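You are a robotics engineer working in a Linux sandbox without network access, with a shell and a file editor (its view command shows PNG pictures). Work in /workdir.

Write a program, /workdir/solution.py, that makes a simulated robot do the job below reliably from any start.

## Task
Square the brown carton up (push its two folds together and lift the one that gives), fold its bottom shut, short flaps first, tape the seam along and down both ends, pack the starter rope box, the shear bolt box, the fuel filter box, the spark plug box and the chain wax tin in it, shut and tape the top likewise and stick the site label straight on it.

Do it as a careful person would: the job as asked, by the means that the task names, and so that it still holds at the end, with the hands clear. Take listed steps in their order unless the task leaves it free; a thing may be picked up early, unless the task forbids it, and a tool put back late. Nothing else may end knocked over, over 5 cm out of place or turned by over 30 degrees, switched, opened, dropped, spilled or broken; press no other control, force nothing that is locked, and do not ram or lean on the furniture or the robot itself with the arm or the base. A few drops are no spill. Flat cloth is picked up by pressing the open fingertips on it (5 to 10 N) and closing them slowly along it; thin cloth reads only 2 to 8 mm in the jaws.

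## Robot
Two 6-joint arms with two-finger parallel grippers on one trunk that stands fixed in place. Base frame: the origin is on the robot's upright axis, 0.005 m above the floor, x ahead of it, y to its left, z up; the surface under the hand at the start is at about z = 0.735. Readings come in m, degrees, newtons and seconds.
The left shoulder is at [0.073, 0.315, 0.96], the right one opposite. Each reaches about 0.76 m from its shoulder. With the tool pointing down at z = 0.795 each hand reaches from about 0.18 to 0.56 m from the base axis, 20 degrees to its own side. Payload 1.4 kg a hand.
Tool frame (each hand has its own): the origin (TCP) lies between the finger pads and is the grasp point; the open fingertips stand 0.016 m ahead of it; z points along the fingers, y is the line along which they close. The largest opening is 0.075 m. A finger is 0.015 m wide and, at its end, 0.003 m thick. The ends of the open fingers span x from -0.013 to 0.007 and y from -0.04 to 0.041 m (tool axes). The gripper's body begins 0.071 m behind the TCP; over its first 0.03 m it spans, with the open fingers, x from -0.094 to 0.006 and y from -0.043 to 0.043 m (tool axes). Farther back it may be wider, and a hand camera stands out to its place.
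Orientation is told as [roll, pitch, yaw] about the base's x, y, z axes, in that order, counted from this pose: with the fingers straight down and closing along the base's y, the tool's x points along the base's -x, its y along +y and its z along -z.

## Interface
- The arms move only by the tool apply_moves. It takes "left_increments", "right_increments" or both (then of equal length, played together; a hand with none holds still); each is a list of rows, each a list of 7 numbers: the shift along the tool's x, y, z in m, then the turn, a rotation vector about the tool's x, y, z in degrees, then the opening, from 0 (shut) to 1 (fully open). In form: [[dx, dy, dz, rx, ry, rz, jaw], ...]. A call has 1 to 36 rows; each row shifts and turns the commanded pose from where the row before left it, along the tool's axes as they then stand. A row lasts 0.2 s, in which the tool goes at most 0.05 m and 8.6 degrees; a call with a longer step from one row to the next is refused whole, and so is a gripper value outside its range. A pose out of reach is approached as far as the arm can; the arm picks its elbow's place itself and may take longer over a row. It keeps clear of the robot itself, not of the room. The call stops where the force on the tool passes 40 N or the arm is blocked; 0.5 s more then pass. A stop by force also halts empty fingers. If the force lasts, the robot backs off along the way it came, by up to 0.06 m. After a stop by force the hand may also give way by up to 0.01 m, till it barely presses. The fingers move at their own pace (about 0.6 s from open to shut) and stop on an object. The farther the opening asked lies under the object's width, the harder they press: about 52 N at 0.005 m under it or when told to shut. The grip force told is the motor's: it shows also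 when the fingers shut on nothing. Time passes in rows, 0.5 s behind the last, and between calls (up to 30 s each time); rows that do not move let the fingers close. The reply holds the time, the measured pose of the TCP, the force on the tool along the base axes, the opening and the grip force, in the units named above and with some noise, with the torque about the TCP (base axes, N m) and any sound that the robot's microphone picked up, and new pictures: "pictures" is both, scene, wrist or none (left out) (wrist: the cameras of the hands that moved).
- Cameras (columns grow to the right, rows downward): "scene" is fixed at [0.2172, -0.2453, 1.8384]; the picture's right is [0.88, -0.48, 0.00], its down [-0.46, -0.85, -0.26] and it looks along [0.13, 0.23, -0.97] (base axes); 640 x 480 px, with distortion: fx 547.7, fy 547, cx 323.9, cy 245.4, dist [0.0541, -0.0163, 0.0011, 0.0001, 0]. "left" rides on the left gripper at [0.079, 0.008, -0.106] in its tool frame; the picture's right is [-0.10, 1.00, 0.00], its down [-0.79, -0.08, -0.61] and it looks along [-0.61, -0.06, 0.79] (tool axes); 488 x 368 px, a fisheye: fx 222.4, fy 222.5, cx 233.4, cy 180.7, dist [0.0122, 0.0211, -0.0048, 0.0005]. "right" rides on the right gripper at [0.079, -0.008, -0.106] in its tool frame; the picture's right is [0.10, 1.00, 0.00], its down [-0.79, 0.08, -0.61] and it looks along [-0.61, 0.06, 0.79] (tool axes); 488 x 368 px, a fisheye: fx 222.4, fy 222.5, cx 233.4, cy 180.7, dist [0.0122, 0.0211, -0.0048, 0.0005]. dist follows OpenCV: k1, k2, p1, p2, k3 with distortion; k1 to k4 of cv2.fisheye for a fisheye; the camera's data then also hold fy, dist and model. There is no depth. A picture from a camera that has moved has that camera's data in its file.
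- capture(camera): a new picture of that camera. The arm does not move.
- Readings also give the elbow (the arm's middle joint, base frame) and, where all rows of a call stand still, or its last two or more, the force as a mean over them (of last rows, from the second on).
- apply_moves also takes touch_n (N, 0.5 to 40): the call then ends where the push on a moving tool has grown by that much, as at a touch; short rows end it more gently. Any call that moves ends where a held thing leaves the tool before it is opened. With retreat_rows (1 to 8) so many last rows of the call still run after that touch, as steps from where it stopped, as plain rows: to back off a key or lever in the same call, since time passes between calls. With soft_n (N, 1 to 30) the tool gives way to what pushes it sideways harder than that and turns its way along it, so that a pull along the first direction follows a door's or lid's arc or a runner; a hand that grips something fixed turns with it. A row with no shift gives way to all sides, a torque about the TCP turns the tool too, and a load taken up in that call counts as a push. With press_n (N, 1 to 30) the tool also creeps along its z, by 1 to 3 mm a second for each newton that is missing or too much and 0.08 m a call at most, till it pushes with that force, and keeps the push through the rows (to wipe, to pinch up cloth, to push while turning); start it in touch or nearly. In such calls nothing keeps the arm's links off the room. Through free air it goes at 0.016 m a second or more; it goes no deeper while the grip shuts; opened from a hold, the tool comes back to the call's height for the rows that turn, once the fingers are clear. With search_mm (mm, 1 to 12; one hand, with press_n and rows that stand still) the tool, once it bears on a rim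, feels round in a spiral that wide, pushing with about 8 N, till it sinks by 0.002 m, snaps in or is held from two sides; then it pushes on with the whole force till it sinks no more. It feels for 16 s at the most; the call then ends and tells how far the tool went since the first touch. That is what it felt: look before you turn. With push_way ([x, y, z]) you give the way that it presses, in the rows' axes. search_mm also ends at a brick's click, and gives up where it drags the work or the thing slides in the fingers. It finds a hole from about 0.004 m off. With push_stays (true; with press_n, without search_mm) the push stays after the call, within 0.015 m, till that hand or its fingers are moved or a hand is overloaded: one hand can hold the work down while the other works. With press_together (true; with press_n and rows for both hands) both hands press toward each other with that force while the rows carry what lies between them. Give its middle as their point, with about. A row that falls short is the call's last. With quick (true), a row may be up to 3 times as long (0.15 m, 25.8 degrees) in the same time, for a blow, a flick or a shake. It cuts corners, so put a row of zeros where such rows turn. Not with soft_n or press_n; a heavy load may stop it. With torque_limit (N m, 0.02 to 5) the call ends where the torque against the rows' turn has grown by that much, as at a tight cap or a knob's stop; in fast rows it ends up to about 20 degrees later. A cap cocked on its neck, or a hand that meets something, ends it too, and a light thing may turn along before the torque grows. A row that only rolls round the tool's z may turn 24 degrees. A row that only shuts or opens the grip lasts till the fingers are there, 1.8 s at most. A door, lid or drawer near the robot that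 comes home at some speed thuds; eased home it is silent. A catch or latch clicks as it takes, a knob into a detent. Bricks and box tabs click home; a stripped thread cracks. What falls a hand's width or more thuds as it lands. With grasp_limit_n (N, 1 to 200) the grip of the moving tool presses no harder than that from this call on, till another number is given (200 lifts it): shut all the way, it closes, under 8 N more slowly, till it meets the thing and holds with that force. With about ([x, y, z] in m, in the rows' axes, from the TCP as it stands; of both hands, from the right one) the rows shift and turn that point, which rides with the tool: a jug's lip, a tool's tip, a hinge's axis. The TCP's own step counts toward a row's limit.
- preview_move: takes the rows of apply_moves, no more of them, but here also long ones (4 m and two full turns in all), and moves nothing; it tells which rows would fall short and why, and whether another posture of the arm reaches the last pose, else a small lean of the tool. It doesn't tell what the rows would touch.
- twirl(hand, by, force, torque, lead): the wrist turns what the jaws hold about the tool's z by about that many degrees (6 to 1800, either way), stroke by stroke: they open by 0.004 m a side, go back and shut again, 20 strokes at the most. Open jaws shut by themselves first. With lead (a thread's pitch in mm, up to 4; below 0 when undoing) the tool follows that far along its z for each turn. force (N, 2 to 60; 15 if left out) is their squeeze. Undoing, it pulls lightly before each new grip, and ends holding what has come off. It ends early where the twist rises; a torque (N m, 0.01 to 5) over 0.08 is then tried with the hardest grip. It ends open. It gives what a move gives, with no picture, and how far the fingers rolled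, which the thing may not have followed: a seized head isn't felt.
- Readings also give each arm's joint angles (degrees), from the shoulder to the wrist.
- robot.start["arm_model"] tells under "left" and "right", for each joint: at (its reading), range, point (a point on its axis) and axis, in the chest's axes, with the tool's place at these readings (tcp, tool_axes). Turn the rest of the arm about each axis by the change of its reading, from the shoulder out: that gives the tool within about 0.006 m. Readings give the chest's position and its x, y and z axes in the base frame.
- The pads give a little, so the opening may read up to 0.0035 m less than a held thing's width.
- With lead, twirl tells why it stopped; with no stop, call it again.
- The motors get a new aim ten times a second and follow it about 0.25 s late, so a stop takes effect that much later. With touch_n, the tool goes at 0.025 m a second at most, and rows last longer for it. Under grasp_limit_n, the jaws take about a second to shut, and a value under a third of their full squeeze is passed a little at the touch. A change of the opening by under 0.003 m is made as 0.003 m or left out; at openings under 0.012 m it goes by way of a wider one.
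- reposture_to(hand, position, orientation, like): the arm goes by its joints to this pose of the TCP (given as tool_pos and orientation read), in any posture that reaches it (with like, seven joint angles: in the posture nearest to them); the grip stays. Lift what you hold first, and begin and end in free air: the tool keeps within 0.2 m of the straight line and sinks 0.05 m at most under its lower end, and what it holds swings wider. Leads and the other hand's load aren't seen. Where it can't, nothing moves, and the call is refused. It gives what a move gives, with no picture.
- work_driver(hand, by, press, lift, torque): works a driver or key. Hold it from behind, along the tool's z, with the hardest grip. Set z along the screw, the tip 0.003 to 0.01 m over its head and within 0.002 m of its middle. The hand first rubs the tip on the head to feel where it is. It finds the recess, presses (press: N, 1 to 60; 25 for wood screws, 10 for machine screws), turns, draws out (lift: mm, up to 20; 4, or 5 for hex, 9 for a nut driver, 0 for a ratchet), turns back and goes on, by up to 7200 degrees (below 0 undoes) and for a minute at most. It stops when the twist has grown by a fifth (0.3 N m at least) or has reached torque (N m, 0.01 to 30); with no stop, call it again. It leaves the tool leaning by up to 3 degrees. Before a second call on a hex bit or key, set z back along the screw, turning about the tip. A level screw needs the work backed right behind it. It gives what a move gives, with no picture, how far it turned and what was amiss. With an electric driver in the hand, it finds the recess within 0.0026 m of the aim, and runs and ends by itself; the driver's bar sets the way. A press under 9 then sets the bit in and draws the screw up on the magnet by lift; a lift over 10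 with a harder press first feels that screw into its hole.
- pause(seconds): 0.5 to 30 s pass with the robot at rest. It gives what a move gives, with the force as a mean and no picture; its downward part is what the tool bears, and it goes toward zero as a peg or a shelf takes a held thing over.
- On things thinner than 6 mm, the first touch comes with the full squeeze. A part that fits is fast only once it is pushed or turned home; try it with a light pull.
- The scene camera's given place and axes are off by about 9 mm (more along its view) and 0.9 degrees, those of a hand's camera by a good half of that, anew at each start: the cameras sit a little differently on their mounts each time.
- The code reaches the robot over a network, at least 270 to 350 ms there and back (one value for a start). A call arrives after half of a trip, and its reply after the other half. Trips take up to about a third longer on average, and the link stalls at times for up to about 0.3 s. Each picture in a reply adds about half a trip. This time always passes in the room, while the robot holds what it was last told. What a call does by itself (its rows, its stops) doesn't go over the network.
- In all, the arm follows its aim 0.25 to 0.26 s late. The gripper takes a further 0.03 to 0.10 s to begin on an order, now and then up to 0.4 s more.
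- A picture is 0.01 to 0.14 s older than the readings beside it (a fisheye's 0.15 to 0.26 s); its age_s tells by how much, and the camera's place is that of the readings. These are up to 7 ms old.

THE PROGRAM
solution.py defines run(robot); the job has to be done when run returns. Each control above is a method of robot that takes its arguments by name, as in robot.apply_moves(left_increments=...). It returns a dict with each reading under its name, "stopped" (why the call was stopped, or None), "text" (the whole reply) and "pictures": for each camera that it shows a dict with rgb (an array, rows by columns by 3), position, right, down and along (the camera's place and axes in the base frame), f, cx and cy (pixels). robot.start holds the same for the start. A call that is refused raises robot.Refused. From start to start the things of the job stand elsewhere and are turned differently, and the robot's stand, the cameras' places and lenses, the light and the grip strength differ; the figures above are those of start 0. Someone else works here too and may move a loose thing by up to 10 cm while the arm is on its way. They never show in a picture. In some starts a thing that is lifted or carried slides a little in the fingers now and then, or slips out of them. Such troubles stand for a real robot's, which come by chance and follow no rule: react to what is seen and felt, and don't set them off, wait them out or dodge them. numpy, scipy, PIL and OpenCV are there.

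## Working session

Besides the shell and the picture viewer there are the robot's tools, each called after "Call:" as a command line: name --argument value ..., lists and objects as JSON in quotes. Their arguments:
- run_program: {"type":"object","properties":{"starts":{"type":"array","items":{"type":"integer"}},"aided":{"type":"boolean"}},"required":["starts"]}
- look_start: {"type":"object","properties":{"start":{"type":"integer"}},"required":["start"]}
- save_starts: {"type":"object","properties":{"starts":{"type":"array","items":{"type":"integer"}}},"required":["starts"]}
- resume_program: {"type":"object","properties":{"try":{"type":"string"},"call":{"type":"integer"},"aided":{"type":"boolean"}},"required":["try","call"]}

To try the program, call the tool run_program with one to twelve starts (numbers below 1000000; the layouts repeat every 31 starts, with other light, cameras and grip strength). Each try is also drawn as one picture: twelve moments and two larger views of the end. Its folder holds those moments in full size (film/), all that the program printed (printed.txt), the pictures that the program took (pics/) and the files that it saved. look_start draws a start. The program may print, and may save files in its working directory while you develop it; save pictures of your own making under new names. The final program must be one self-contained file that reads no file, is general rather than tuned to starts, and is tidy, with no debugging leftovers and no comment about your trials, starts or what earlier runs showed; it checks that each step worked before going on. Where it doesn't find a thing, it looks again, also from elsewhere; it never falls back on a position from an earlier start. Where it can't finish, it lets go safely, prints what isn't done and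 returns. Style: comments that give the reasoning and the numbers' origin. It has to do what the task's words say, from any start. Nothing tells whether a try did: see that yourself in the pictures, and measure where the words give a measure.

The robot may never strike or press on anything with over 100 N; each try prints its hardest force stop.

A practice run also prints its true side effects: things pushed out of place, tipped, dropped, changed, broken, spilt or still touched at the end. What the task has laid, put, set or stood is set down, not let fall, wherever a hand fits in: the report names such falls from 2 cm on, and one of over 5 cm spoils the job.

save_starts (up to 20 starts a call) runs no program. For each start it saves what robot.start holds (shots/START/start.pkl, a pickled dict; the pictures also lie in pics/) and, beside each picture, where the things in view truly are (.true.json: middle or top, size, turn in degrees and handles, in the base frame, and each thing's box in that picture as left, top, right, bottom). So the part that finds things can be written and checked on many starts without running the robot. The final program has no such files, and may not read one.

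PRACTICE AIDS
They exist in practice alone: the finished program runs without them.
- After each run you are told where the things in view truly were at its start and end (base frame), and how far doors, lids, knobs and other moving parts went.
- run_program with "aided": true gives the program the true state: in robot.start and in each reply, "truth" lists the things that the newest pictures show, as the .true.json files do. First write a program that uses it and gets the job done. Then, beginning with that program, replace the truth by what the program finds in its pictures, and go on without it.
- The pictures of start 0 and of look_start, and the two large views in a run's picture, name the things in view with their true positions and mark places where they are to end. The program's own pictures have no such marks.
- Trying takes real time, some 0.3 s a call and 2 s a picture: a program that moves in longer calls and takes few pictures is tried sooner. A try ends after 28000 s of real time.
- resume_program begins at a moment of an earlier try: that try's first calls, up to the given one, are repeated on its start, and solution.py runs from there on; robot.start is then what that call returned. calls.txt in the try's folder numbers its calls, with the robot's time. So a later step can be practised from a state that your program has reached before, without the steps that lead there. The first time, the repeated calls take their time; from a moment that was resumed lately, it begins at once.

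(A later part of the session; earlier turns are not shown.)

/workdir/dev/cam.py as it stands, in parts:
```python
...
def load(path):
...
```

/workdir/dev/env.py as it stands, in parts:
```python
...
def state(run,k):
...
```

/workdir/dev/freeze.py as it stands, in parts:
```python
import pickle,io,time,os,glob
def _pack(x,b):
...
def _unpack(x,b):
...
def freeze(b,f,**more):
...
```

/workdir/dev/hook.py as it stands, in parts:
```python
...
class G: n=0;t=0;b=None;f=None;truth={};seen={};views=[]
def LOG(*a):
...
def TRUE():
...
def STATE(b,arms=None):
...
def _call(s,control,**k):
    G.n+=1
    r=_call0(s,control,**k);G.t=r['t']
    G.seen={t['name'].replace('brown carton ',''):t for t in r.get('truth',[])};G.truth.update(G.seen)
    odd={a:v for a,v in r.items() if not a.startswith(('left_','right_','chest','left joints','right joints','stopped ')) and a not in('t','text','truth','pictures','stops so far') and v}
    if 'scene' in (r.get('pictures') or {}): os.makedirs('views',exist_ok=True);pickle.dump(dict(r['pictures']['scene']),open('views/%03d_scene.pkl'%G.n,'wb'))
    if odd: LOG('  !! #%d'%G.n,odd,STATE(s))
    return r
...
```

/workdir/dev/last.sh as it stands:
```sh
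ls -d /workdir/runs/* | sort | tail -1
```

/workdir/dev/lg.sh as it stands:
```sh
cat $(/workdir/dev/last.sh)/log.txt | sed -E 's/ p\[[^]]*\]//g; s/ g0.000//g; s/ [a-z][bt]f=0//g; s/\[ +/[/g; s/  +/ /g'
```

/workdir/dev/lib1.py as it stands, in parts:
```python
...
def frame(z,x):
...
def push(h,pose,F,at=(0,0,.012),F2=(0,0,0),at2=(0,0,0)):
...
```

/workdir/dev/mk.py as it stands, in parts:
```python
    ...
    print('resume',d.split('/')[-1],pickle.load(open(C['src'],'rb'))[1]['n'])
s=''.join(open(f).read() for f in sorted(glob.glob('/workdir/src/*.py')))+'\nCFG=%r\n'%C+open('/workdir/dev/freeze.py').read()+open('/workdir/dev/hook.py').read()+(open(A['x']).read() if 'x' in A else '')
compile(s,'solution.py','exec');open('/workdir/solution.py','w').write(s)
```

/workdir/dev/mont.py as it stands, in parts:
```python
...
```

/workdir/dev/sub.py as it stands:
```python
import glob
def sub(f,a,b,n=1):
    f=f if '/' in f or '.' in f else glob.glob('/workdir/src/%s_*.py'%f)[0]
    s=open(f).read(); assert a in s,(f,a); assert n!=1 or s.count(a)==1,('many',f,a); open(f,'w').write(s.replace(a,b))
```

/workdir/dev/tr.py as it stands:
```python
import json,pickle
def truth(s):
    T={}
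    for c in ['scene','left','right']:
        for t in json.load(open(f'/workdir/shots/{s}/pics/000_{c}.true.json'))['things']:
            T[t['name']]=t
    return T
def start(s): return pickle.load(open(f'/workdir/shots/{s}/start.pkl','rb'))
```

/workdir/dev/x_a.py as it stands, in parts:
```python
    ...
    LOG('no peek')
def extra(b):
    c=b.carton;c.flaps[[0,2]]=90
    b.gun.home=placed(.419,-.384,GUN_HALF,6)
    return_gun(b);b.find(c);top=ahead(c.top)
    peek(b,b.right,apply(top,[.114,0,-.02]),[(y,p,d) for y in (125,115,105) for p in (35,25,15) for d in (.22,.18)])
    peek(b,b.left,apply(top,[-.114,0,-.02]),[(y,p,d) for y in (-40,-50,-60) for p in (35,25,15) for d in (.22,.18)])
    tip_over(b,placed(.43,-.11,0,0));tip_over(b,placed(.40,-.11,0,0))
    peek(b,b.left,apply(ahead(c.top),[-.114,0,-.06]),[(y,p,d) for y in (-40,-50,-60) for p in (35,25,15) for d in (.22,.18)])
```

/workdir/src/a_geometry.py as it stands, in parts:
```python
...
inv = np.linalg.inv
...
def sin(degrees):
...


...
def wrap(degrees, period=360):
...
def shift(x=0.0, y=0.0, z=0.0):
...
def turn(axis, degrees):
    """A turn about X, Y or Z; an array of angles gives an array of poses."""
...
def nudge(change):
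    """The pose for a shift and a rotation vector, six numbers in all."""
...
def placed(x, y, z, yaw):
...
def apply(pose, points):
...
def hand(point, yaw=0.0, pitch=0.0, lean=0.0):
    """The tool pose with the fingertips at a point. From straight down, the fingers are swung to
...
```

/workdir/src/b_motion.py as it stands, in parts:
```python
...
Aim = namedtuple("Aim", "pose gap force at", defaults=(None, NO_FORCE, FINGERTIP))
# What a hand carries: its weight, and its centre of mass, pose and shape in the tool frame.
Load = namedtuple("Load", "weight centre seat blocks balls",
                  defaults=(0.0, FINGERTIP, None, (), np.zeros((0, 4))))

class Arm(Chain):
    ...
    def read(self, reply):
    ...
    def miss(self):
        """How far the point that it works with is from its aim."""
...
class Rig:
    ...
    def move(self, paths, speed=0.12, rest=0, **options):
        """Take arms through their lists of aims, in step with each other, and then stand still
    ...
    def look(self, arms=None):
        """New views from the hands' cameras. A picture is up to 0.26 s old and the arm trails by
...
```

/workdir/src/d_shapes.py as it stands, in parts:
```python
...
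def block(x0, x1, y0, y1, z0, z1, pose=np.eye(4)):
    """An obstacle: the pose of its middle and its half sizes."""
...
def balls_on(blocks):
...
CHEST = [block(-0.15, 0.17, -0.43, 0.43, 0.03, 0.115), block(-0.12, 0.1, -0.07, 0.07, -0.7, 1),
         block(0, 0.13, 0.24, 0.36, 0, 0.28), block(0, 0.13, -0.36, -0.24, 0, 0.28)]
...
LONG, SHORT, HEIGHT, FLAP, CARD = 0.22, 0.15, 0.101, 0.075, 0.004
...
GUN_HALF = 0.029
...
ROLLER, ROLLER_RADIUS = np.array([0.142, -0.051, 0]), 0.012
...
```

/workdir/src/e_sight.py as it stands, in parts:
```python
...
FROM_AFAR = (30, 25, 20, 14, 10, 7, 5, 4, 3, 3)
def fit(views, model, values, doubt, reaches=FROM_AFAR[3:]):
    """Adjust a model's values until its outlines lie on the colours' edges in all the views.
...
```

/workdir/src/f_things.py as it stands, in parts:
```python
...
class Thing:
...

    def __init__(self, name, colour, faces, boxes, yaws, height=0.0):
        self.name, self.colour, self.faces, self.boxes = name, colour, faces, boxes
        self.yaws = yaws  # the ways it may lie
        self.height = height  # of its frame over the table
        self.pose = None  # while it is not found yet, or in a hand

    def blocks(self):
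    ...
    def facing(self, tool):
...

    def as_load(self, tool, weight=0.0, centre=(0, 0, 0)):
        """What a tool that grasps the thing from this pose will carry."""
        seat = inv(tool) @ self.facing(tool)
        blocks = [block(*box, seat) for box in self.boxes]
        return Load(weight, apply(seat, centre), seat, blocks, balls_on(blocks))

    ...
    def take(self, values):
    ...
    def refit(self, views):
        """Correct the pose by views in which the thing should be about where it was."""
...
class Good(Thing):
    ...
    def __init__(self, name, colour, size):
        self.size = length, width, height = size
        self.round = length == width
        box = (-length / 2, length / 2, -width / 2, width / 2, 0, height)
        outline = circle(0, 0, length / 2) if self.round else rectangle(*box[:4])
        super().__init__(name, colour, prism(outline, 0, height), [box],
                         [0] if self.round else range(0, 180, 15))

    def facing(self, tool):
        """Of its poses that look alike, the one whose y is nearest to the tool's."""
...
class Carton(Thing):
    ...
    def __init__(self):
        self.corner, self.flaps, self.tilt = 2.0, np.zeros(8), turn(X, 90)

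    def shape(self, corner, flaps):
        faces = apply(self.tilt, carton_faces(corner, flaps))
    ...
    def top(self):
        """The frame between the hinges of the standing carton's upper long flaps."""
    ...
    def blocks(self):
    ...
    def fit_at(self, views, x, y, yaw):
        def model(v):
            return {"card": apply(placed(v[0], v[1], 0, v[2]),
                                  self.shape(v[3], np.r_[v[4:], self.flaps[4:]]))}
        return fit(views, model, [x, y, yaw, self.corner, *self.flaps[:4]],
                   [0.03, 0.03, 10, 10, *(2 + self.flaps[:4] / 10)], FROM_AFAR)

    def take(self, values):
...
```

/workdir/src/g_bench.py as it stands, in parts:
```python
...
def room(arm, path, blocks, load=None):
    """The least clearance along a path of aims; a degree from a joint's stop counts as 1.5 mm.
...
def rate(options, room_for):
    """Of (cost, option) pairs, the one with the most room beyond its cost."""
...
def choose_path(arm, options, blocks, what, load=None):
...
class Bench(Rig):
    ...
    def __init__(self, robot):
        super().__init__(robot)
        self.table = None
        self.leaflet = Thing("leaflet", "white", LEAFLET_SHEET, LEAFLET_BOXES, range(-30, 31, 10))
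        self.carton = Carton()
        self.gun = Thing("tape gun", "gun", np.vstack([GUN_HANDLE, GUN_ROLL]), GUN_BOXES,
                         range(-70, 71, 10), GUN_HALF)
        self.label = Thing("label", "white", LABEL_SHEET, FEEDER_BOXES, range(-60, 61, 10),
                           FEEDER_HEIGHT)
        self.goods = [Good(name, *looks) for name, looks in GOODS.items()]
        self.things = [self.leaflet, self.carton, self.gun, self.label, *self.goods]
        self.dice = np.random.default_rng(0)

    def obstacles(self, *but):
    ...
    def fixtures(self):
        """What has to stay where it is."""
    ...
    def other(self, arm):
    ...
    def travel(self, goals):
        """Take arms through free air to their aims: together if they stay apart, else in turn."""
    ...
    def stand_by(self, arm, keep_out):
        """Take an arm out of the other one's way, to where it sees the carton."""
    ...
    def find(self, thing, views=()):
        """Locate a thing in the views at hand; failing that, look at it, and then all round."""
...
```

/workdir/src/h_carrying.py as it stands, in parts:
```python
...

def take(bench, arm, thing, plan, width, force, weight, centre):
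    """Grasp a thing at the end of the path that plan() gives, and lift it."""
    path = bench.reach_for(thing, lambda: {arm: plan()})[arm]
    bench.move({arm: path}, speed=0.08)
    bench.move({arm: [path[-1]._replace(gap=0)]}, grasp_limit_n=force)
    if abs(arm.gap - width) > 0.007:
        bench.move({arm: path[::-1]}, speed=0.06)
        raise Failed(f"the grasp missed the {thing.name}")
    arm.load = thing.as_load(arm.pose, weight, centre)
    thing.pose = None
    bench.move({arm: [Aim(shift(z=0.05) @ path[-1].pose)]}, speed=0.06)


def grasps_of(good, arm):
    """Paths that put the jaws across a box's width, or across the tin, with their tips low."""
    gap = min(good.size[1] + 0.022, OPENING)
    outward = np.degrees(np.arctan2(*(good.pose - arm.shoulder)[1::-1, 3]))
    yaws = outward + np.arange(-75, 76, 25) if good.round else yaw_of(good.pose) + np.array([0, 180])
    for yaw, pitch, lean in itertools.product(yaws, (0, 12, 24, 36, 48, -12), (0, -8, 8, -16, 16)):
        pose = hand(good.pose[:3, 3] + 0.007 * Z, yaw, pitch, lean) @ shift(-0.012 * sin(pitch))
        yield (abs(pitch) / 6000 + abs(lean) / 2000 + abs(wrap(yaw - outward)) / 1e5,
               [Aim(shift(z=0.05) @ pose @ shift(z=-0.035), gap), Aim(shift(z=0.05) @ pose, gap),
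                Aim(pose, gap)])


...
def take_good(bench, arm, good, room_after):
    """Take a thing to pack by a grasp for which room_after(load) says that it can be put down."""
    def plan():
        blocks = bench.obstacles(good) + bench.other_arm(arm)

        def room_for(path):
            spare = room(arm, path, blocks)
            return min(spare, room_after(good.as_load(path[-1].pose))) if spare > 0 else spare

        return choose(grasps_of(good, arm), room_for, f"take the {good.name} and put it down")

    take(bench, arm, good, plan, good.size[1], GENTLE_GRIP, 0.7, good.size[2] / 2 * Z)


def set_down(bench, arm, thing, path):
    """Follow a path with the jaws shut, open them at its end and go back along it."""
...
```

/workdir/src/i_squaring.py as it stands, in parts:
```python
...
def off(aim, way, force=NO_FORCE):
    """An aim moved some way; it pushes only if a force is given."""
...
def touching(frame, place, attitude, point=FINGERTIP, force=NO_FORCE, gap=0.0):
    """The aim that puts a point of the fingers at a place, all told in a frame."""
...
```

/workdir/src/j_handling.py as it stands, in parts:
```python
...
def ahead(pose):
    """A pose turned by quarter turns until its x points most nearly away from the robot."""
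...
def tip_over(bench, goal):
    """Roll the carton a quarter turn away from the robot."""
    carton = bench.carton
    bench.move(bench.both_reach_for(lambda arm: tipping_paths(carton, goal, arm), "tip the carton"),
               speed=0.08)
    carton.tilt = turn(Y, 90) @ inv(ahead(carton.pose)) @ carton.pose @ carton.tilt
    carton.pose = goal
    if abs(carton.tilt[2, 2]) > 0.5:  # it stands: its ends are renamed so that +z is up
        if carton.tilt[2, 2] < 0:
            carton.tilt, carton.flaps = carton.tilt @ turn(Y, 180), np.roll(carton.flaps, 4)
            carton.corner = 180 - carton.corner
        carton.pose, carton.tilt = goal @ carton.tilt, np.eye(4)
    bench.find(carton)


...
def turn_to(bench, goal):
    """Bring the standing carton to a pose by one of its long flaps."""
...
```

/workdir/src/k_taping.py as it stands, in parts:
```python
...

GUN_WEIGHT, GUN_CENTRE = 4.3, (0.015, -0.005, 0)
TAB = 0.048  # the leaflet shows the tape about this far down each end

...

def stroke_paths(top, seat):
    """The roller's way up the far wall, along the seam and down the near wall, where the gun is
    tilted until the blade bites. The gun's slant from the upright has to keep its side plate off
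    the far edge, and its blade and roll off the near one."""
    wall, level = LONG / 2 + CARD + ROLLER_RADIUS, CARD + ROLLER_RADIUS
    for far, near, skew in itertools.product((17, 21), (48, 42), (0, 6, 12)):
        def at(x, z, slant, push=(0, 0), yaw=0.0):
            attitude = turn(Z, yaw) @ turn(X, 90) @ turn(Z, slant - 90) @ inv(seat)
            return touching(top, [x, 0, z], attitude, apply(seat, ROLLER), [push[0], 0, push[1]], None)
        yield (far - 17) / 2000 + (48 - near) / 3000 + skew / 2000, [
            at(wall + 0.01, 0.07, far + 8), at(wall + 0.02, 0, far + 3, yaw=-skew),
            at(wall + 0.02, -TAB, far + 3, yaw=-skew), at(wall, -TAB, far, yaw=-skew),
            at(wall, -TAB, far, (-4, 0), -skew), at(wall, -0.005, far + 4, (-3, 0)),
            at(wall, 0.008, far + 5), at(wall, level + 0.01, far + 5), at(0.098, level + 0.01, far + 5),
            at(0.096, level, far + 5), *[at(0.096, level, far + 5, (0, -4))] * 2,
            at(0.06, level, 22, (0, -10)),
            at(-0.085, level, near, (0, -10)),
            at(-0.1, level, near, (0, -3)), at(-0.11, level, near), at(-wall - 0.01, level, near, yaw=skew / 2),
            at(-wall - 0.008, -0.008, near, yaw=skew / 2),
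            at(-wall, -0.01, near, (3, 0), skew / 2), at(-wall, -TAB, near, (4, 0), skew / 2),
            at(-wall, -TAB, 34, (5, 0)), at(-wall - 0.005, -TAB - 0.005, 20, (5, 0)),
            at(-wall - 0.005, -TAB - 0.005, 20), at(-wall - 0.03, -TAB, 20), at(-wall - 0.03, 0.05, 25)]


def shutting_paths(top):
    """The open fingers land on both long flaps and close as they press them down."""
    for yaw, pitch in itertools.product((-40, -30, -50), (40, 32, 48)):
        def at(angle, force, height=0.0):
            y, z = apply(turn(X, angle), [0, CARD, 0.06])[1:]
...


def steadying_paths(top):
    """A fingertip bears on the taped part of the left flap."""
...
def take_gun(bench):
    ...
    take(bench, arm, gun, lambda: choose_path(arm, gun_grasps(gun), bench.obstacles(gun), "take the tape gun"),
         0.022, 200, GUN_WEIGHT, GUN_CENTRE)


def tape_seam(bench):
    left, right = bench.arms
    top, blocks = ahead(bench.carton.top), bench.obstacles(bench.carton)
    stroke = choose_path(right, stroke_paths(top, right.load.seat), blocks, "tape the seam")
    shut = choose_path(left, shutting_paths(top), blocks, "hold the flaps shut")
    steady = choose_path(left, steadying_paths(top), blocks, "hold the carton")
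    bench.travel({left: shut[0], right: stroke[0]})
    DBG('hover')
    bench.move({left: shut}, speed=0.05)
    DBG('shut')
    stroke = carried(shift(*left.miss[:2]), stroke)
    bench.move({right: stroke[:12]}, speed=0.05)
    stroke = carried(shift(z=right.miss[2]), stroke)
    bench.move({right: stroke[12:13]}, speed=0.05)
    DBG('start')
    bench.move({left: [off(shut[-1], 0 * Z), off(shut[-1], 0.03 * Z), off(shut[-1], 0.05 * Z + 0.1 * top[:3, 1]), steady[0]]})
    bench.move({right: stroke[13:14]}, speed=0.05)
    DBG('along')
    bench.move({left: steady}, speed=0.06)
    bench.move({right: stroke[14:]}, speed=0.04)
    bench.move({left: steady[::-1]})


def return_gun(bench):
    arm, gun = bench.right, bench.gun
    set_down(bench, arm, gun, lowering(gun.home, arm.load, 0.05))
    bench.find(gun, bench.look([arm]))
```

```bash
cd /workdir
cat > src/l_packing.py <<'E'


# ---------------------------------------------------------------- packing

# The short flaps sweep both ends of the carton, so everything goes lengthwise into its middle: the
# bolts on the rope at one wall, the tin on the filter, the plug at the other wall. For each thing:
# its place across the carton, the height of its foot, and the lean that keeps the wedge of the
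# fingers off what is beside them. A leaning box is set on one edge and settles as the jaws open.
SLOTS = {"starter rope box": (0.042, 0, 22), "shear bolt box": (0.044, 0.024, 21),
         "fuel filter box": (-0.012, 0, 8), "spark plug box": (-0.055, 0.008, -21),
         "chain wax tin": (-0.014, 0.038, -3)}
FLOOR = 2.5 * CARD  # two layers of flaps, the inner ones not quite flat


def packing_path(frame, good, load):
    """Down through the middle of the carton, and over to the thing's place only near the end."""
    across, foot, lean = SLOTS[good.name]
    foot += FLOOR + good.size[1] / 2 * abs(sin(lean))
    for half in (0, 180):
        yield 0, [Aim(frame @ shift(0, across * share, foot + height) @ turn(X, lean * share)
                      @ turn(Z, half) @ inv(load.seat), good.size[1] + 0.008)
                  for height, share in ((0.2 - foot, 0), (0.11 - foot, 0), (0.03, 1), (0.008, 1), (0, 1))]
E
cat > /tmp/a.py <<'E'
exec(open('/workdir/dev/env.py').read())
b=state('67_20',7);c=b.carton;c.flaps=np.r_[np.zeros(4),[90]*4];c.corner=90.
def loads(g):
    for pitch,along in itertools.product((-12,-6,0,6,12,20),(-.016,-.008,0,.008,.016) if not g.round else (0,)):
        yield (pitch,along),Load(seat=inv(hand([along,0,max(g.size[2]-.018,.007)],0,pitch)@shift(-.012*sin(pitch))))
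c.pose=placed(.33,.05,0,-80)
for g in b.goods:
    arm=b.right if g.round else b.left
    print(g.name,{k:int(r*1e3) for k,l in loads(g) for r in [max(room(arm,p,c.blocks(),l) for _,p in packing_path(c.pose,g,l))] if r>-.004})
ys=np.arange(.2,-.21,-.05);print(ys)
for yaw in (-90,90,-60,120,-30,150,0,180):
  print('yaw',yaw)
  for x in np.arange(.46,.25,-.04):
    row=[]
    for y in ys:
        c.pose=placed(x,y,0,yaw);bl=c.blocks();s=''
        for g in b.goods:
            arm=b.right if g.round else b.left
            s+=g.name.split()[1][0] if any(room(arm,p,CHEST,l)>.004 and room(arm,p,bl,l)>-.002 for k,l in loads(g) for _,p in packing_path(c.pose,g,l)) else '.'
        row.append(s)
    print('%.2f'%x,' '.join(row))
E
python3 /tmp/a.py
```

```text
starter rope box {(-6, -0.008): -1, (-6, 0): -1, (-6, 0.008): -2, (0, 0): -2, (0, 0.008): 2, (0, 0.016): -2, (6, 0.016): 2}
shear bolt box {(-6, -0.016): -3, (-6, -0.008): 0, (-6, 0): 0, (0, 0): -1, (0, 0.008): 3, (0, 0.016): -2, (6, 0.016): 2}
fuel filter box {(-6, -0.008): -2, (0, 0): -2, (0, 0.008): -2, (0, 0.016): -2, (6, 0.016): -2}
spark plug box {(-6, -0.008): -2, (-6, 0): -2, (-6, 0.008): -2, (0, 0): -2, (0, 0.008): -1, (0, 0.016): -2, (6, 0.016): 0}
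chain wax tin {}
[ 0.2   0.15  0.1   0.05  0.   -0.05 -0.1  -0.15 -0.2 ]
yaw -90
0.46 rb.p. rb.p. rb.p. rb... ..... ..... ....w ....w ....w
0.42 rb.p. rb.p. rb.p. .b... ..... ..... ....w ....w ....w
0.38 rb.p. rb.p. rb.p. rb.p. ..... ..... ....w ....w ....w
0.34 rb.p. rb.p. rb.p. rb.p. rb.p. ....w ....w ....w ....w
0.30 rb.p. rb.p. rb.p. rb.p. rb.pw r..pw ....w ....w ....w
0.26 rb.p. rb.p. rb.p. rb.p. rb.pw rb.pw ....w ....w ....w
yaw 90
0.46 rb.p. rb.p. rb.p. rb... ..... ..... ....w ....w ....w
0.42 rb.p. rb.p. rb.p. .b... ..... ..... ....w ....w ....w
0.38 rb.p. rb.p. rb.p. rb.p. ..... ..... ....w ....w ....w
0.34 rb.p. rb.p. rb.p. rb.p. rb.p. ....w ....w ....w ....w
0.30 rb.p. rb.p. rb.p. rb.p. rb.pw r..pw ....w ....w ....w
0.26 rb.p. rb.p. rb.p. rb.p. rb.pw rb.pw ....w ....w ....w
yaw -60
0.46 rb.p. r.... ..... ..... ..... ..... ..... ....w ....w
0.42 rb.p. rb.p. rb.p. ..... ..... ..... ....w ....w ....w
0.38 rb.p. rb.p. rb.p. rb.p. ....w ....w ....w ....w ....w
0.34 rb.p. rb.p. rb.p. rb.pw rb.pw ....w ....w ....w ....w
0.30 rb.p. rb.p. rb.pw rb.pw rb.pw r...w ....w ....w ....w
0.26 rb.p. rb.p. rb.p. rb.pw rb.pw rb.pw ....w ....w ....w
yaw 120
0.46 rb.p. r.... ..... ..... ..... ..... ..... ....w ....w
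0.42 rb.p. rb.p. rb.p. ..... ..... ..... ....w ....w ....w
0.38 rb.p. rb.p. rb.p. rb.p. ....w ....w ....w ....w ....w
0.34 rb.p. rb.p. rb.p. rb.pw rb.pw ....w ....w ....w ....w
0.30 rb.p. rb.p. rb.pw rb.pw rb.pw r...w ....w ....w ....w
0.26 rb.p. rb.p. rb.p. rb.pw rb.pw rb.pw ....w ....w ....w
yaw -30
0.46 rb.p. ..... ..... ..... ..... ....w ..... ..... .....
0.42 rb.p. rb.p. rb.p. ..... ..... ....w ....w ....w ....w
0.38 rb.p. rb.p. rb.p. rb.p. ....w ....w ....w ....w ....w
0.34 rb.p. rb.p. rb.p. rb.p. rb.pw ....w ....w ....w ....w
0.30 rb.p. rb.p. rb.p. rb.pw rb.pw r..pw ....w ....w ....w
0.26 rb.p. rb.p. rb.p. rb.pw rb.pw .b.pw ....w ....w ....w
yaw 150
0.46 rb.p. ..... ..... ..... ..... ....w ..... ..... .....
0.42 rb.p. rb.p. rb.p. ..... ..... ....w ....w ....w ....w
0.38 rb.p. rb.p. rb.p. rb.p. ....w ....w ....w ....w ....w
0.34 rb.p. rb.p. rb.p. rb.p. rb.pw ....w ....w ....w ....w
0.30 rb.p. rb.p. rb.p. rb.pw rb.pw r..pw ....w ....w ....w
0.26 rb.p. rb.p. rb.p. rb.pw rb.pw rb.pw ....w ....w ....w
yaw 0
0.46 rb.p. ..... ..... ..... ..... ..... ..... ..... .....
0.42 rb.p. rb.p. rb.p. ..... ..... ..... ..... ....w ....w
0.38 rb.p. rb.p. rb.p. rb.p. ..... ..... ....w ....w ....w
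0.34 rb.p. rb.p. rb.p. rb.p. rb.p. ....w ....w ....w ....w
0.30 rb.p. rb.p. rb.pw rb.p. rb.pw rb.pw rb..w ....w ....w
0.26 rb.p. rb.p. rb.p. rb.pw rb.pw rb.pw ....w ....w ....w
yaw 180
0.46 rb.p. ..... ..... ..... ..... ..... ..... ..... .....
0.42 rb.p. rb.p. rb.p. ..... ..... ..... ..... ....w ....w
0.38 rb.p. rb.p. rb.p. rb.p. ..... ..... ....w ....w ....w
0.34 rb.p. rb.p. rb.p. rb.p. rb.p. ....w ....w ....w ....w
0.30 rb.p. rb.p. rb.pw rb.p. rb.pw rb.pw rb..w ....w ....w
0.26 rb.p. rb.p. rb.p. rb.pw rb.pw rb.pw ....w ....w ....w
```

```bash
cd /workdir; cat > src/l_packing.py <<'E'


# ---------------------------------------------------------------- packing

# The short flaps sweep both ends of the carton, so everything goes lengthwise into its middle: the
# bolts on the rope at the far wall, the tin on the filter, the plug at the near wall. For each: its
# place across the carton, the height of its foot, and the lean that keeps the wedge of the fingers
# off what is beside them. A leaning box is set on one edge and settles as the jaws open.
SLOTS = {"starter rope box": (0.042, 0, 22), "shear bolt box": (0.044, 0.024, 21),
         "fuel filter box": (-0.012, 0, 5), "spark plug box": (-0.055, 0.006, -22),
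         "chain wax tin": (-0.014, 0.038, -5)}
FLOOR = 2.5 * CARD  # two layers of flaps, the inner ones not quite flat


def crosswise(carton):
    """The carton's frame, turned so that its y points away from the robot."""
    return carton.pose @ turn(Z, 180 * (carton.pose[0, 1] < 0))


def packing_paths(carton, good, load):
    """Down through the middle of the carton, and over to the thing's place only near the end."""
    across, foot, lean = SLOTS[good.name]
    foot += FLOOR + good.size[1] / 2 * abs(sin(lean))
    for half, along in itertools.product((0, 180), (0, -0.003, 0.003, -0.006, 0.006)):
        yield abs(along) / 2, [
            Aim(crosswise(carton) @ shift(along, across * share, foot + height) @ turn(X, lean * share)
                @ turn(Z, half) @ inv(load.seat), good.size[1] + 0.009)
            for height, share in ((0.205 - foot, 0), (0.11 - foot, 0), (0.03, 1), (0.008, 1), (0, 1))]


def packing_room(bench, arm, path, load):
    """The upright flaps give way, so the hand may brush them."""
    return min(room(arm, path, bench.fixtures(), load), room(arm, path, bench.carton.blocks(), load) + 0.005)


def pack(bench, good):
    arm, carton = bench.right if good.round else bench.left, bench.carton

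    def best_for(load):
        return rate(packing_paths(carton, good, load), lambda path: packing_room(bench, arm, path, load))

    bench.stand_by(bench.other(arm), [block(-0.17, 0.17, -0.15, 0.15, 0, 1, carton.pose)])
    take_good(bench, arm, good, lambda load: best_for(load).score if abs(load.seat[1, 1]) > 0.999 else -1)
    bench.travel({arm: Aim(best_for(arm.load).option[0].pose)})
    views = bench.look()
    gauge(arm, good, views)
    carton.refit(views)
    set_down(bench, arm, good, best_for(arm.load).option)
    good.height = FLOOR + SLOTS[good.name][1]
    good.refit(bench.look([arm]))
    LOG(G.seen.get(good.name))


def pack_all(bench):
    for good in bench.goods:
        pack(bench, good)
E
cat > /tmp/e.py <<'E'
exec(open('/workdir/dev/sub.py').read())
sub('h','''def grasps_of(good, arm):
    """Paths that put the jaws across a box's width, or across the tin, with their tips low."""''','''def gauge(arm, thing, views):
    """See how a thing sits in the jaws: it may have slid or swivelled between them."""
    def pose(v):
        return arm.pose @ nudge([v[0], 0, v[1], 0, v[2], 0]) @ arm.load.seat

    found = fit(views, lambda v: {thing.colour: apply(pose(v), thing.faces)}, [0, 0, 0], [0.006, 0.006, 6], FROM_AFAR)
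    LOG('  gauge #%d' % G.n, thing.name, found.values * [1e3, 1e3, 1], found.match, found.shown, found.doubt * [1e3, 1e3, 1])
    if found.match > 0.5:
        arm.load = thing.as_load(arm.pose, pose(found.values))


def grasps_of(good, arm):
    """Paths that put the jaws across a box's width, or across the tin, 18 mm deep."""''')
sub('h','''    for yaw, pitch, lean in itertools.product(yaws, (0, 12, 24, 36, 48, -12), (0, -8, 8, -16, 16)):
        pose = hand(good.pose[:3, 3] + 0.007 * Z, yaw, pitch, lean) @ shift(-0.012 * sin(pitch))
        yield (abs(pitch) / 6000 + abs(lean) / 2000 + abs(wrap(yaw - outward)) / 1e5,''','''    for yaw, pitch, lean in itertools.product(yaws, (0, -5, 5, 12, 24, 36, 48, -12), (0, -8, 8, -16, 16)):
        # Near upright, the whole hand is centred over a box, so that both fit into the carton.
        along = 0.012 * sin(pitch) if good.round or abs(pitch) > 5 else 0.008 + 0.0016 * pitch
        pose = placed(*good.pose[:3, 3], yaw) @ hand([along, 0, good.size[2] - 0.018], 0, pitch, lean)
        yield (abs(pitch) / 6000 + abs(lean) / 2000 + abs(wrap(yaw - outward)) / 1e5,''')
sub('h','def take(bench, arm, thing, plan, width, force, weight, centre):','def take(bench, arm, thing, plan, width, force):')
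sub('h','thing.as_load(arm.pose, weight, centre)','thing.as_load(arm.pose)')
sub('h','GENTLE_GRIP, 0.7, good.size[2] / 2 * Z)','GENTLE_GRIP)')
sub('k',', GUN_WEIGHT, GUN_CENTRE)',')')
sub('k','GUN_WEIGHT, GUN_CENTRE = 4.3, (0.015, -0.005, 0)\n','')
sub('f','''    def as_load(self, tool, weight=0.0, centre=(0, 0, 0)):
        """What a tool that grasps the thing from this pose will carry."""
        seat = inv(tool) @ self.facing(tool)
        blocks = [block(*box, seat) for box in self.boxes]
        return Load(weight, apply(seat, centre), seat, blocks, balls_on(blocks))''','''    def as_load(self, tool, pose=None):
        """What a tool will carry that grasps the thing where it lies, or holds it at a pose."""
        seat = inv(tool) @ (self.facing(tool) if pose is None else pose)
        blocks = [block(*box, seat) for box in self.boxes]
        return Load(self, self.weight, apply(seat, self.centre), seat, blocks, balls_on(blocks))''')
sub('f','''yaws, height=0.0):
''','''yaws, height=0.0, weight=0.0, centre=(0, 0, 0)):
''')
sub('f','''        self.pose = None  # while''','''        self.weight, self.centre = weight, centre
        self.pose = None  # while''')
sub('f','[0] if self.round else range(0, 180, 15))','[0] if self.round else range(0, 180, 15), 0.0, 0.7, height / 2 * Z)')
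sub('g','range(-70, 71, 10), GUN_HALF)','range(-70, 71, 10), GUN_HALF, 4.3, (0.015, -0.005, 0))')
sub('b','''# What a hand carries: its weight, and its centre of mass, pose and shape in the tool frame.
Load = namedtuple("Load", "weight centre seat blocks balls",
                  defaults=(0.0,''','''# What a hand carries: its weight, and its centre of mass, pose and shape in the tool frame.
Load = namedtuple("Load", "thing weight centre seat blocks balls",
                  defaults=(None, 0.0,''')
sub('f','''        self.corner, self.flaps, self.tilt = 2.0, np.zeros(8), turn(X, 90)
''','''        self.corner, self.flaps, self.tilt = 2.0, np.zeros(8), turn(X, 90)
        self.taped = False  # whether the flaps at +z are
''')
sub('f','*(2 + self.flaps[:4] / 10)], FROM_AFAR)','*np.where(self.taped, 0.01, 2 + self.flaps[:4] / 10)], FROM_AFAR)')
sub('j','''            carton.corner = 180 - carton.corner
''','''            carton.corner, carton.taped = 180 - carton.corner, False
''')
E
python3 /tmp/e.py; cat dev/freeze.py
```

```text
import pickle,io,time,os,glob
def _pack(x,b):
    if isinstance(x,Thing): return ('@thing',b.things.index(x))
    if isinstance(x,Arm): return ('@arm',b.arms.index(x))
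    if isinstance(x,(Aim,Load)): return ('@'+type(x).__name__,tuple(x))
    if isinstance(x,list): return [_pack(y,b) for y in x]
    return x
def _unpack(x,b):
    if isinstance(x,list): return [_unpack(y,b) for y in x]
    if isinstance(x,tuple) and len(x)==2 and isinstance(x[0],str) and x[0][0]=='@':
        return b.things[x[1]] if x[0]=='@thing' else b.arms[x[1]] if x[0]=='@arm' else {'@Aim':Aim,'@Load':Load}[x[0]](*x[1])
    return x
def freeze(b,f,**more):
    pickle.dump(([{k:_pack(v,b) for k,v in o.__dict__.items() if k!='robot' and not callable(v)} for o in [b]+b.arms+b.things],more),open(f,'wb'))
def thaw(b,f):
    S,more=pickle.load(open(f,'rb'))
    for o,d in zip([b]+b.arms+b.things,S): o.__dict__.update({k:_unpack(v,b) for k,v in d.items() if k not in('faces','boxes','colour','middle') and (isinstance(o,Carton) or k!='yaws')})
    return more
```

```bash
cd /workdir; cat > /tmp/e.py <<'E'
exec(open('/workdir/dev/sub.py').read())
sub('dev/freeze.py',"tuple(x))\n","tuple(_pack(y,b) if isinstance(y,Thing) else y for y in x))\n")
sub('dev/freeze.py',"{'@Aim':Aim,'@Load':Load}[x[0]](*x[1])","Aim(*x[1]) if x[0]=='@Aim' else Load(b.gun if x[1][0] else None,*x[1]) if len(x[1])==5 else Load(_unpack(x[1][0],b),*x[1][1:])")
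sub('dev/freeze.py',"'colour','middle')","'colour','middle','weight','centre')")
s=open('src/k_taping.py').read()
a=s.index('def stroke_paths');b=s.index('def shutting_paths')
s=s[:a]+'''Stroke = namedtuple("Stroke", "start far_wall onto_top first_part along near_wall cut away")
# The gun's slant from the upright has to keep its side plate off the far edge, which a skew helps,
# and its blade and roll off the near one. With cost: the slants at both walls, and the skew.
GUN_TILTS = [((far - 12) / 1500 + (48 - near) / 2000, (far, near, skew))
             for far, skew in ((12, 8), (15, 11), (18, 14)) for near in (48, 43)]


def stroke_for(top, seat, far, near, skew):
    """The roller's way up the far wall, along the seam and down the near wall, where the gun is
    tilted until the blade bites. Pushing round a corner, it would slip back; so it goes free there."""
    def at(x, z, slant, yaw=0.0, push=(0, 0)):
        attitude = turn(Z, yaw) @ turn(X, 90) @ turn(Z, slant - 90) @ inv(seat)
        return touching(top, [x, 0, z], attitude, apply(seat, ROLLER), [push[0], 0, push[1]], None)

    wall, level = LONG / 2 + CARD + ROLLER_RADIUS, CARD + ROLLER_RADIUS - 0.002
    return Stroke(
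        [at(wall + 0.01, 0.07, 24, -skew), at(wall + 0.016, 0, far + 6, -skew),
         at(wall + 0.014, -TAB, far + 3, -skew), at(wall - 0.002, -TAB, far, -skew),
         *[at(wall - 0.002, -TAB, far, -skew, (-6.5, 0))] * 2],
        [at(wall - 0.002, -0.025, far + 1, -skew, (-6.5, 0)), at(wall - 0.002, -0.005, far + 5, -skew, (-6, 0)),
         at(wall, 0.006, far + 6, -skew / 2), at(wall, level + 0.012, 22)],
        [at(0.099, level + 0.012, 22), at(0.098, level, 22), *[at(0.098, level, 22, 0, (0, -5))] * 2],
        [at(0.055, level, 22, 0, (0, -10))],
        [at(-0.095, level, near, 0, (0, -10))],
        [at(-0.104, level, near, 0, (0, -8)), at(-0.104, level, near),
         at(-wall - 0.01, level + 0.004, near), at(-wall - 0.008, -0.01, near),
         at(-wall, -0.012, near, 0, (5, 0)), at(-wall, -TAB - 0.003, near, 0, (5, 0))],
        [at(-wall, -TAB - 0.003, 34, 0, (5, 0)), at(-wall - 0.005, -TAB - 0.007, 22, 0, (4, 0))],
        [at(-wall - 0.005, -TAB, 22), at(-wall - 0.03, -TAB, 22), at(-wall - 0.03, 0.06, 22)])


def gun_tilt(bench, top, seat, blocks):
    return rate(GUN_TILTS, lambda tilt: room(bench.right, sum(stroke_for(top, seat, *tilt), []), blocks))


'''+s[b:]
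a=s.index('def tape_seam');b=s.index('def return_gun')
s=s[:a]+'''def tape_seam(bench):
    left, right = bench.arms
    top, seat, blocks = ahead(bench.carton.top), right.load.seat, bench.obstacles(bench.carton)
    tilt = gun_tilt(bench, top, seat, blocks).option
    shut = choose_path(left, shutting_paths(top), blocks, "hold the flaps shut")
    steady = choose_path(left, steadying_paths(top), blocks, "hold the carton")

    def roll(part):
        heard = bench.move({right: getattr(stroke_for(top, seat, *tilt), part)}, speed=0.045)["heard"]
        LOG(part, heard, STATE(bench), TRUE())
        return heard

    bench.travel({left: shut[0], right: stroke_for(top, seat, *tilt).start[0]})
    bench.move({left: shut}, speed=0.05)
    top = shift(*left.miss[:2]) @ top
    roll("start") + roll("far_wall") + roll("onto_top")
    top = shift(z=right.miss[2]) @ top
    roll("first_part")
    bench.move({left: [off(shut[-1], 0 * Z), off(shut[-1], 0.03 * Z), off(shut[-1], 0.05 * Z + 0.1 * top[:3, 1]), steady[0]]})
    roll("along")
    bench.move({left: steady}, speed=0.06)
    roll("near_wall") + roll("cut") + roll("away")
    bench.move({left: steady[::-1]})


'''+s[b:]
open('src/k_taping.py','w').write(s)
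sub('dev/hook.py',"if odd: LOG","if odd and list(odd)!=['heard'] or 'thud' in str(odd): LOG")
E
python3 /tmp/e.py; python3 - <<'E'
s=open('/workdir/dev/x_a.py').read()
a=s.index('def extra')
open('/workdir/dev/hook.py','a').write(s[:a])
open('/workdir/dev/x_a.py','w').write('''def extra(b):
    c=b.carton;c.flaps[:4]=90;c.taped=True;c.pose=placed(.435,-.106,0,-176.5);c.corner=92.
    tape_seam(b)
    b.gun.home=placed(.419,-.384,GUN_HALF,6)
    return_gun(b);b.find(c)
    tip_over(b,placed(.43,-.11,0,0));tip_over(b,placed(.38,-.09,0,0))
    turn_to(b,placed(.31,-.02,0,-85))
''')
E
python3 dev/mk.py from=71_20:9 x=dev/x_a.py
```

```text
resume 071_start20 148
```

Call:
resume_program --try "071_start20" --call 148 --aided true

```text
start 20: the program ran to its end; ended at 499 s after 43 calls; force stops 0; side effects: none; picture: runs/074_start20/film.png
truly, at the start (base frame, m): brown carton middle [0.407, -0.016, 0.738], turned -91.0 degrees; starter rope box middle [0.445, 0.27, 0.748], turned 92.0 degrees; brown carton inside top [0.363, -0.015, 0.815], turned -91.0 degrees; shear bolt box middle [0.314, 0.344, 0.751], turned -160.0 degrees; fuel filter box middle [0.381, 0.162, 0.755], turned -12.0 degrees; spark plug box middle [0.392, 0.389, 0.749], turned 100.0 degrees; chain wax tin middle [0.289, -0.526, 0.754], turned -5.0 degrees; site label middle [0.517, 0.196, 0.811], turned -91.0 degrees; brown carton back bottom flap middle [0.315, -0.164, 0.747], turned to 0.0 degrees (shut 90.0, open 0.0); brown carton front bottom flap middle [0.319, -0.014, 0.738], turned to 0.0 degrees (shut 90.0, open 0.0); brown carton back wall middle [0.404, -0.166, 0.747], turned to 178.0 degrees (shut 90.0, open 0.0); brown carton left bottom flap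 middle [0.323, 0.021, 0.744], turned to 0.0 degrees (shut 90.0, open 0.0); brown carton left wall middle [0.408, 0.019, 0.744], turned to 2.0 degrees (shut 90.0, open 0.0); brown carton back top flap middle [0.493, -0.168, 0.747], turned to 0.0 degrees (shut 90.0, open 0.0); brown carton front top flap middle [0.496, -0.018, 0.738], turned to 0.0 degrees (shut 90.0, open 0.0); brown carton left top flap middle [0.493, 0.017, 0.744], turned to 0.0 degrees (shut 90.0, open 0.0)
truly, at the end (base frame, m): brown carton middle [0.431, -0.028, 0.85], turned 86.0 degrees; starter rope box middle [0.445, 0.27, 0.748], turned 92.0 degrees; shear bolt box middle [0.314, 0.344, 0.751], turned -160.0 degrees; fuel filter box middle [0.496, 0.388, 0.755], turned 12.0 degrees; spark plug box middle [0.392, 0.389, 0.749], turned 100.0 degrees; chain wax tin middle [0.289, -0.526, 0.754], turned -5.0 degrees; site label middle [0.517, 0.196, 0.811], turned -91.0 degrees; brown carton right top flap middle [0.342, -0.095, 0.962], turned to -0.0 degrees (shut 90.0, open 0.0); brown carton back top flap middle [0.333, -0.175, 0.85], turned to 0.9 degrees (shut 90.0, open 0.0); brown carton right wall middle [0.426, -0.101, 0.962], turned to 92.0 degrees (shut 90.0, open 0.0); brown carton front top flap middle [0.343, -0.022, 0.85], turned to -0.8 degrees (shut 90.0, open 0.0); brown carton back wall middle [0.421, -0.182, 0.85], turned to 88.0 degrees (shut 90.0, open 0.0); brown carton front bottom flap middle [0.479, -0.069, 0.851], turned to 90.5 degrees (shut 90.0, open 0.0); brown carton left top flap middle [0.341, -0.103, 0.738], turned to 0.6 degrees (shut 90.0, open 0.0); red tape gun middle [0.425, -0.384, 0.765], turned 6.0 degrees; label feeder middle [0.543, 0.196, 0.774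], turned -91.0 degrees
truly, parts that move: brown carton back bottom flap turns from 90 (shut) to 0 (open) degrees: 0 at the start, 0 to 90.4 on the way, 90.3 at the end; brown carton front bottom flap turns from 90 (shut) to 0 (open) degrees: 0 at the start, 0 to 90.5 on the way, 90.5 at the end; brown carton back wall turns from 90 (shut) to 0 (open) degrees: 178 at the start, 88 to 178 on the way, 88 at the end; brown carton left bottom flap turns from 90 (shut) to 0 (open) degrees: 0 at the start, 0 to 95.8 on the way, 95.8 at the end; brown carton left wall turns from 90 (shut) to 0 (open) degrees: 2 at the start, 2 to 92 on the way, 92 at the end; brown carton back top flap turns from 90 (shut) to 0 (open) degrees: 0 at the start, 0 to 1.7 on the way, 0.9 at the end; brown carton front top flap turns from 90 (shut) to 0 (open) degrees: 0 at the start, -3.7 to 1.1 on the way, -0.8 at the end; brown carton left top flap turns from 90 (shut) to 0 (open) degrees: 0 at the start, 0 to 0.6 on the way, 0.6 at the end
FAIL the carton is not where the hands expect it
```

```bash
cd /workdir; sh dev/lg.sh | sed 's/ lbf=9. rbf=9.//' | head -50
```

```text
start |l e[-10 4 0] 2d F[-2 3 21] g36 |r e[9 1 -1] 2d F[6 1 -4] g22 bbf=90 fbf=90 ftf=-3 brown=[0.432, -0.039] -176
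far_wall |l e[-9 5 0] 2d F[-2 2 21] g36 |r e[-2 1 -4] 1d F[-3 1 -7] g21 bbf=90 fbf=90 ftf=-3 brown=[0.432, -0.039] -176
onto_top |l e[-9 5 0] 2d F[-3 1 18] g36 |r e[-1 3 -2] 1d F[1 -1 4] g21 bbf=90 fbf=90 ftf=-3 brown=[0.432, -0.039] -176
first_part |l e[-10 5 -1] 2d F[-1 2 20] g36 |r e[11 -3 2] 2d F[3 0 8] g21 bbf=90 fbf=90 ftf=-3 brown=[0.432, -0.039] -176
along |l e[-2 -1 2] 0d F[-4 1 -1] g0 |r e[1 -1 1] 1d F[2 -1 7] g21 bbf=90 fbf=90 lbf=95 lw=92 rbf=95 brown=[0.432, -0.036] -176
near_wall rip |l e[-2 1 0] 1d F[2 0 15] g0 |r e[58 -8 60] 15d F[1 0 0] g21 bbf=90 fbf=90 lbf=95 lw=92 rbf=95 brown=[0.433, -0.036] -176
cut |l e[-2 1 0] 1d F[1 -1 14] g0 |r e[85 15 65] 20d F[-3 2 -1] g21 bbf=90 fbf=90 lbf=95 lw=92 rbf=95 brown=[0.433, -0.036] -176
away |l e[-2 1 0] 1d F[2 0 15] g0 |r e[-3 2 -2] 1d F[-1 0 -6] g21 bbf=90 fbf=90 lbf=95 lw=92 rbf=95 brown=[0.433, -0.036] -176
 fit #166 tape gun [0.424 -0.382] [7] m0.76 595 d[4 3 0] 
 fit #168 carton [0.437 -0.11 ] [-176 92 90 90 90 90] m0.85 1528 d[2 -4 1] bbf=90 fbf=90 rbf=95 brown=[0.433, -0.036] -176
 fit #170 carton [0.437 -0.105] [-179 95 90 90 90 90] m0.66 877 d[0 5 -3] bbf=90 fbf=90 rbf=95 brown=[0.433, -0.036] -176
 fit #174 carton [0.421 -0.105] [-3 90 90 90 90 90] m0.82 1533 d[-9 5 -3] bbf=90 fbf=90 rbf=94 brown=[0.431, -0.028] 86
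 fit #176 carton NO [0.421 -0.105] [-3 92 90 90 90 90] m0.48 1058 d[1 0 0] bbf=90 fbf=90 rbf=94 brown=[0.431, -0.028] 86
 fit #176 carton NO [0.421 -0.105] [-3 92 90 90 90 90] m0.48 1058 d[1 0 0] bbf=90 fbf=90 rbf=94 brown=[0.431, -0.028] 86
 fit #176 carton NO [0.369 -0.548] [-90 100 90 90 90 90] m0.47 446 d[-51 -443 -87] bbf=90 fbf=90 rbf=94 brown=[0.431, -0.028] 86
 fit #178 carton [0.421 -0.105] [-3 90 90 90 90 90] m0.84 1582 d[0 0 0] bbf=90 fbf=90 rbf=94 brown=[0.431, -0.028] 86
 fit #180 carton NO [0.422 -0.105] [-3 92 90 90 90 90] m0.51 1080 d[1 0 0] bbf=90 fbf=90 rbf=94 brown=[0.431, -0.028] 86
 fit #180 carton NO [0.422 -0.105] [-3 92 90 90 90 90] m0.51 1080 d[1 0 0] bbf=90 fbf=90 rbf=94 brown=[0.431, -0.028] 86
 fit #180 carton NO [0.416 -0.51 ] [0 90 90 90 90 90] m0.28 525 d[-5 -405 3] bbf=90 fbf=90 rbf=94 brown=[0.431, -0.028] 86
 fit #182 carton [0.421 -0.105] [-3 90 90 90 90 90] m0.80 1603 d[0 0 0] bbf=90 fbf=90 rbf=94 brown=[0.431, -0.028] 86
 fit #184 carton NO [0.421 -0.105] [-3 89 90 90 90 90] m0.55 1034 d[0 1 0] bbf=90 fbf=90 rbf=94 brown=[0.431, -0.028] 86
 fit #184 carton NO [0.421 -0.105] [-3 89 90 90 90 90] m0.55 1034 d[0 1 0] bbf=90 fbf=90 rbf=94 brown=[0.431, -0.028] 86
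 fit #184 carton NO [0.417 -0.216] [0 109 90 90 90 90] m0.30 1349 d[-4 -111 3] bbf=90 fbf=90 rbf=94 brown=[0.431, -0.028] 86
 fit #186 carton [0.421 -0.106] [-3 91 90 90 90 90] m0.82 1630 d[0 -1 0] bbf=90 fbf=90 rbf=94 brown=[0.431, -0.028] 86
 fit #188 carton NO [0.422 -0.105] [-3 92 90 90 90 90] m0.45 1125 d[1 1 0] bbf=90 fbf=90 rbf=94 brown=[0.431, -0.028] 86
 fit #188 carton NO [0.422 -0.105] [-3 92 90 90 90 90] m0.45 1125 d[1 1 0] bbf=90 fbf=90 rbf=94 brown=[0.431, -0.028] 86
 fit #188 carton NO [0.422 -0.105] [-3 92 90 90 90 90] m0.46 1128 d[1 1 0] bbf=90 fbf=90 rbf=94 brown=[0.431, -0.028] 86
 fit #190 carton [0.421 -0.105] [-3 90 90 90 90 90] m0.82 1541 d[0 0 0] bbf=90 fbf=90 rbf=94 brown=[0.431, -0.028] 86
 FAILED #190 the carton is not where the hands expect it
reach_for:1219 <- both_reach_for:1223 <- tip_over:1587 <- extra:1957 <- run:1942
 > fail #191 t=499 |l e[0 -2 4] 0d F[-1 1 -1] g0 |r e[1 1 1] 0d F[1 -1 0] g0 fbf=90 brown=[0.431, -0.028] 86
```

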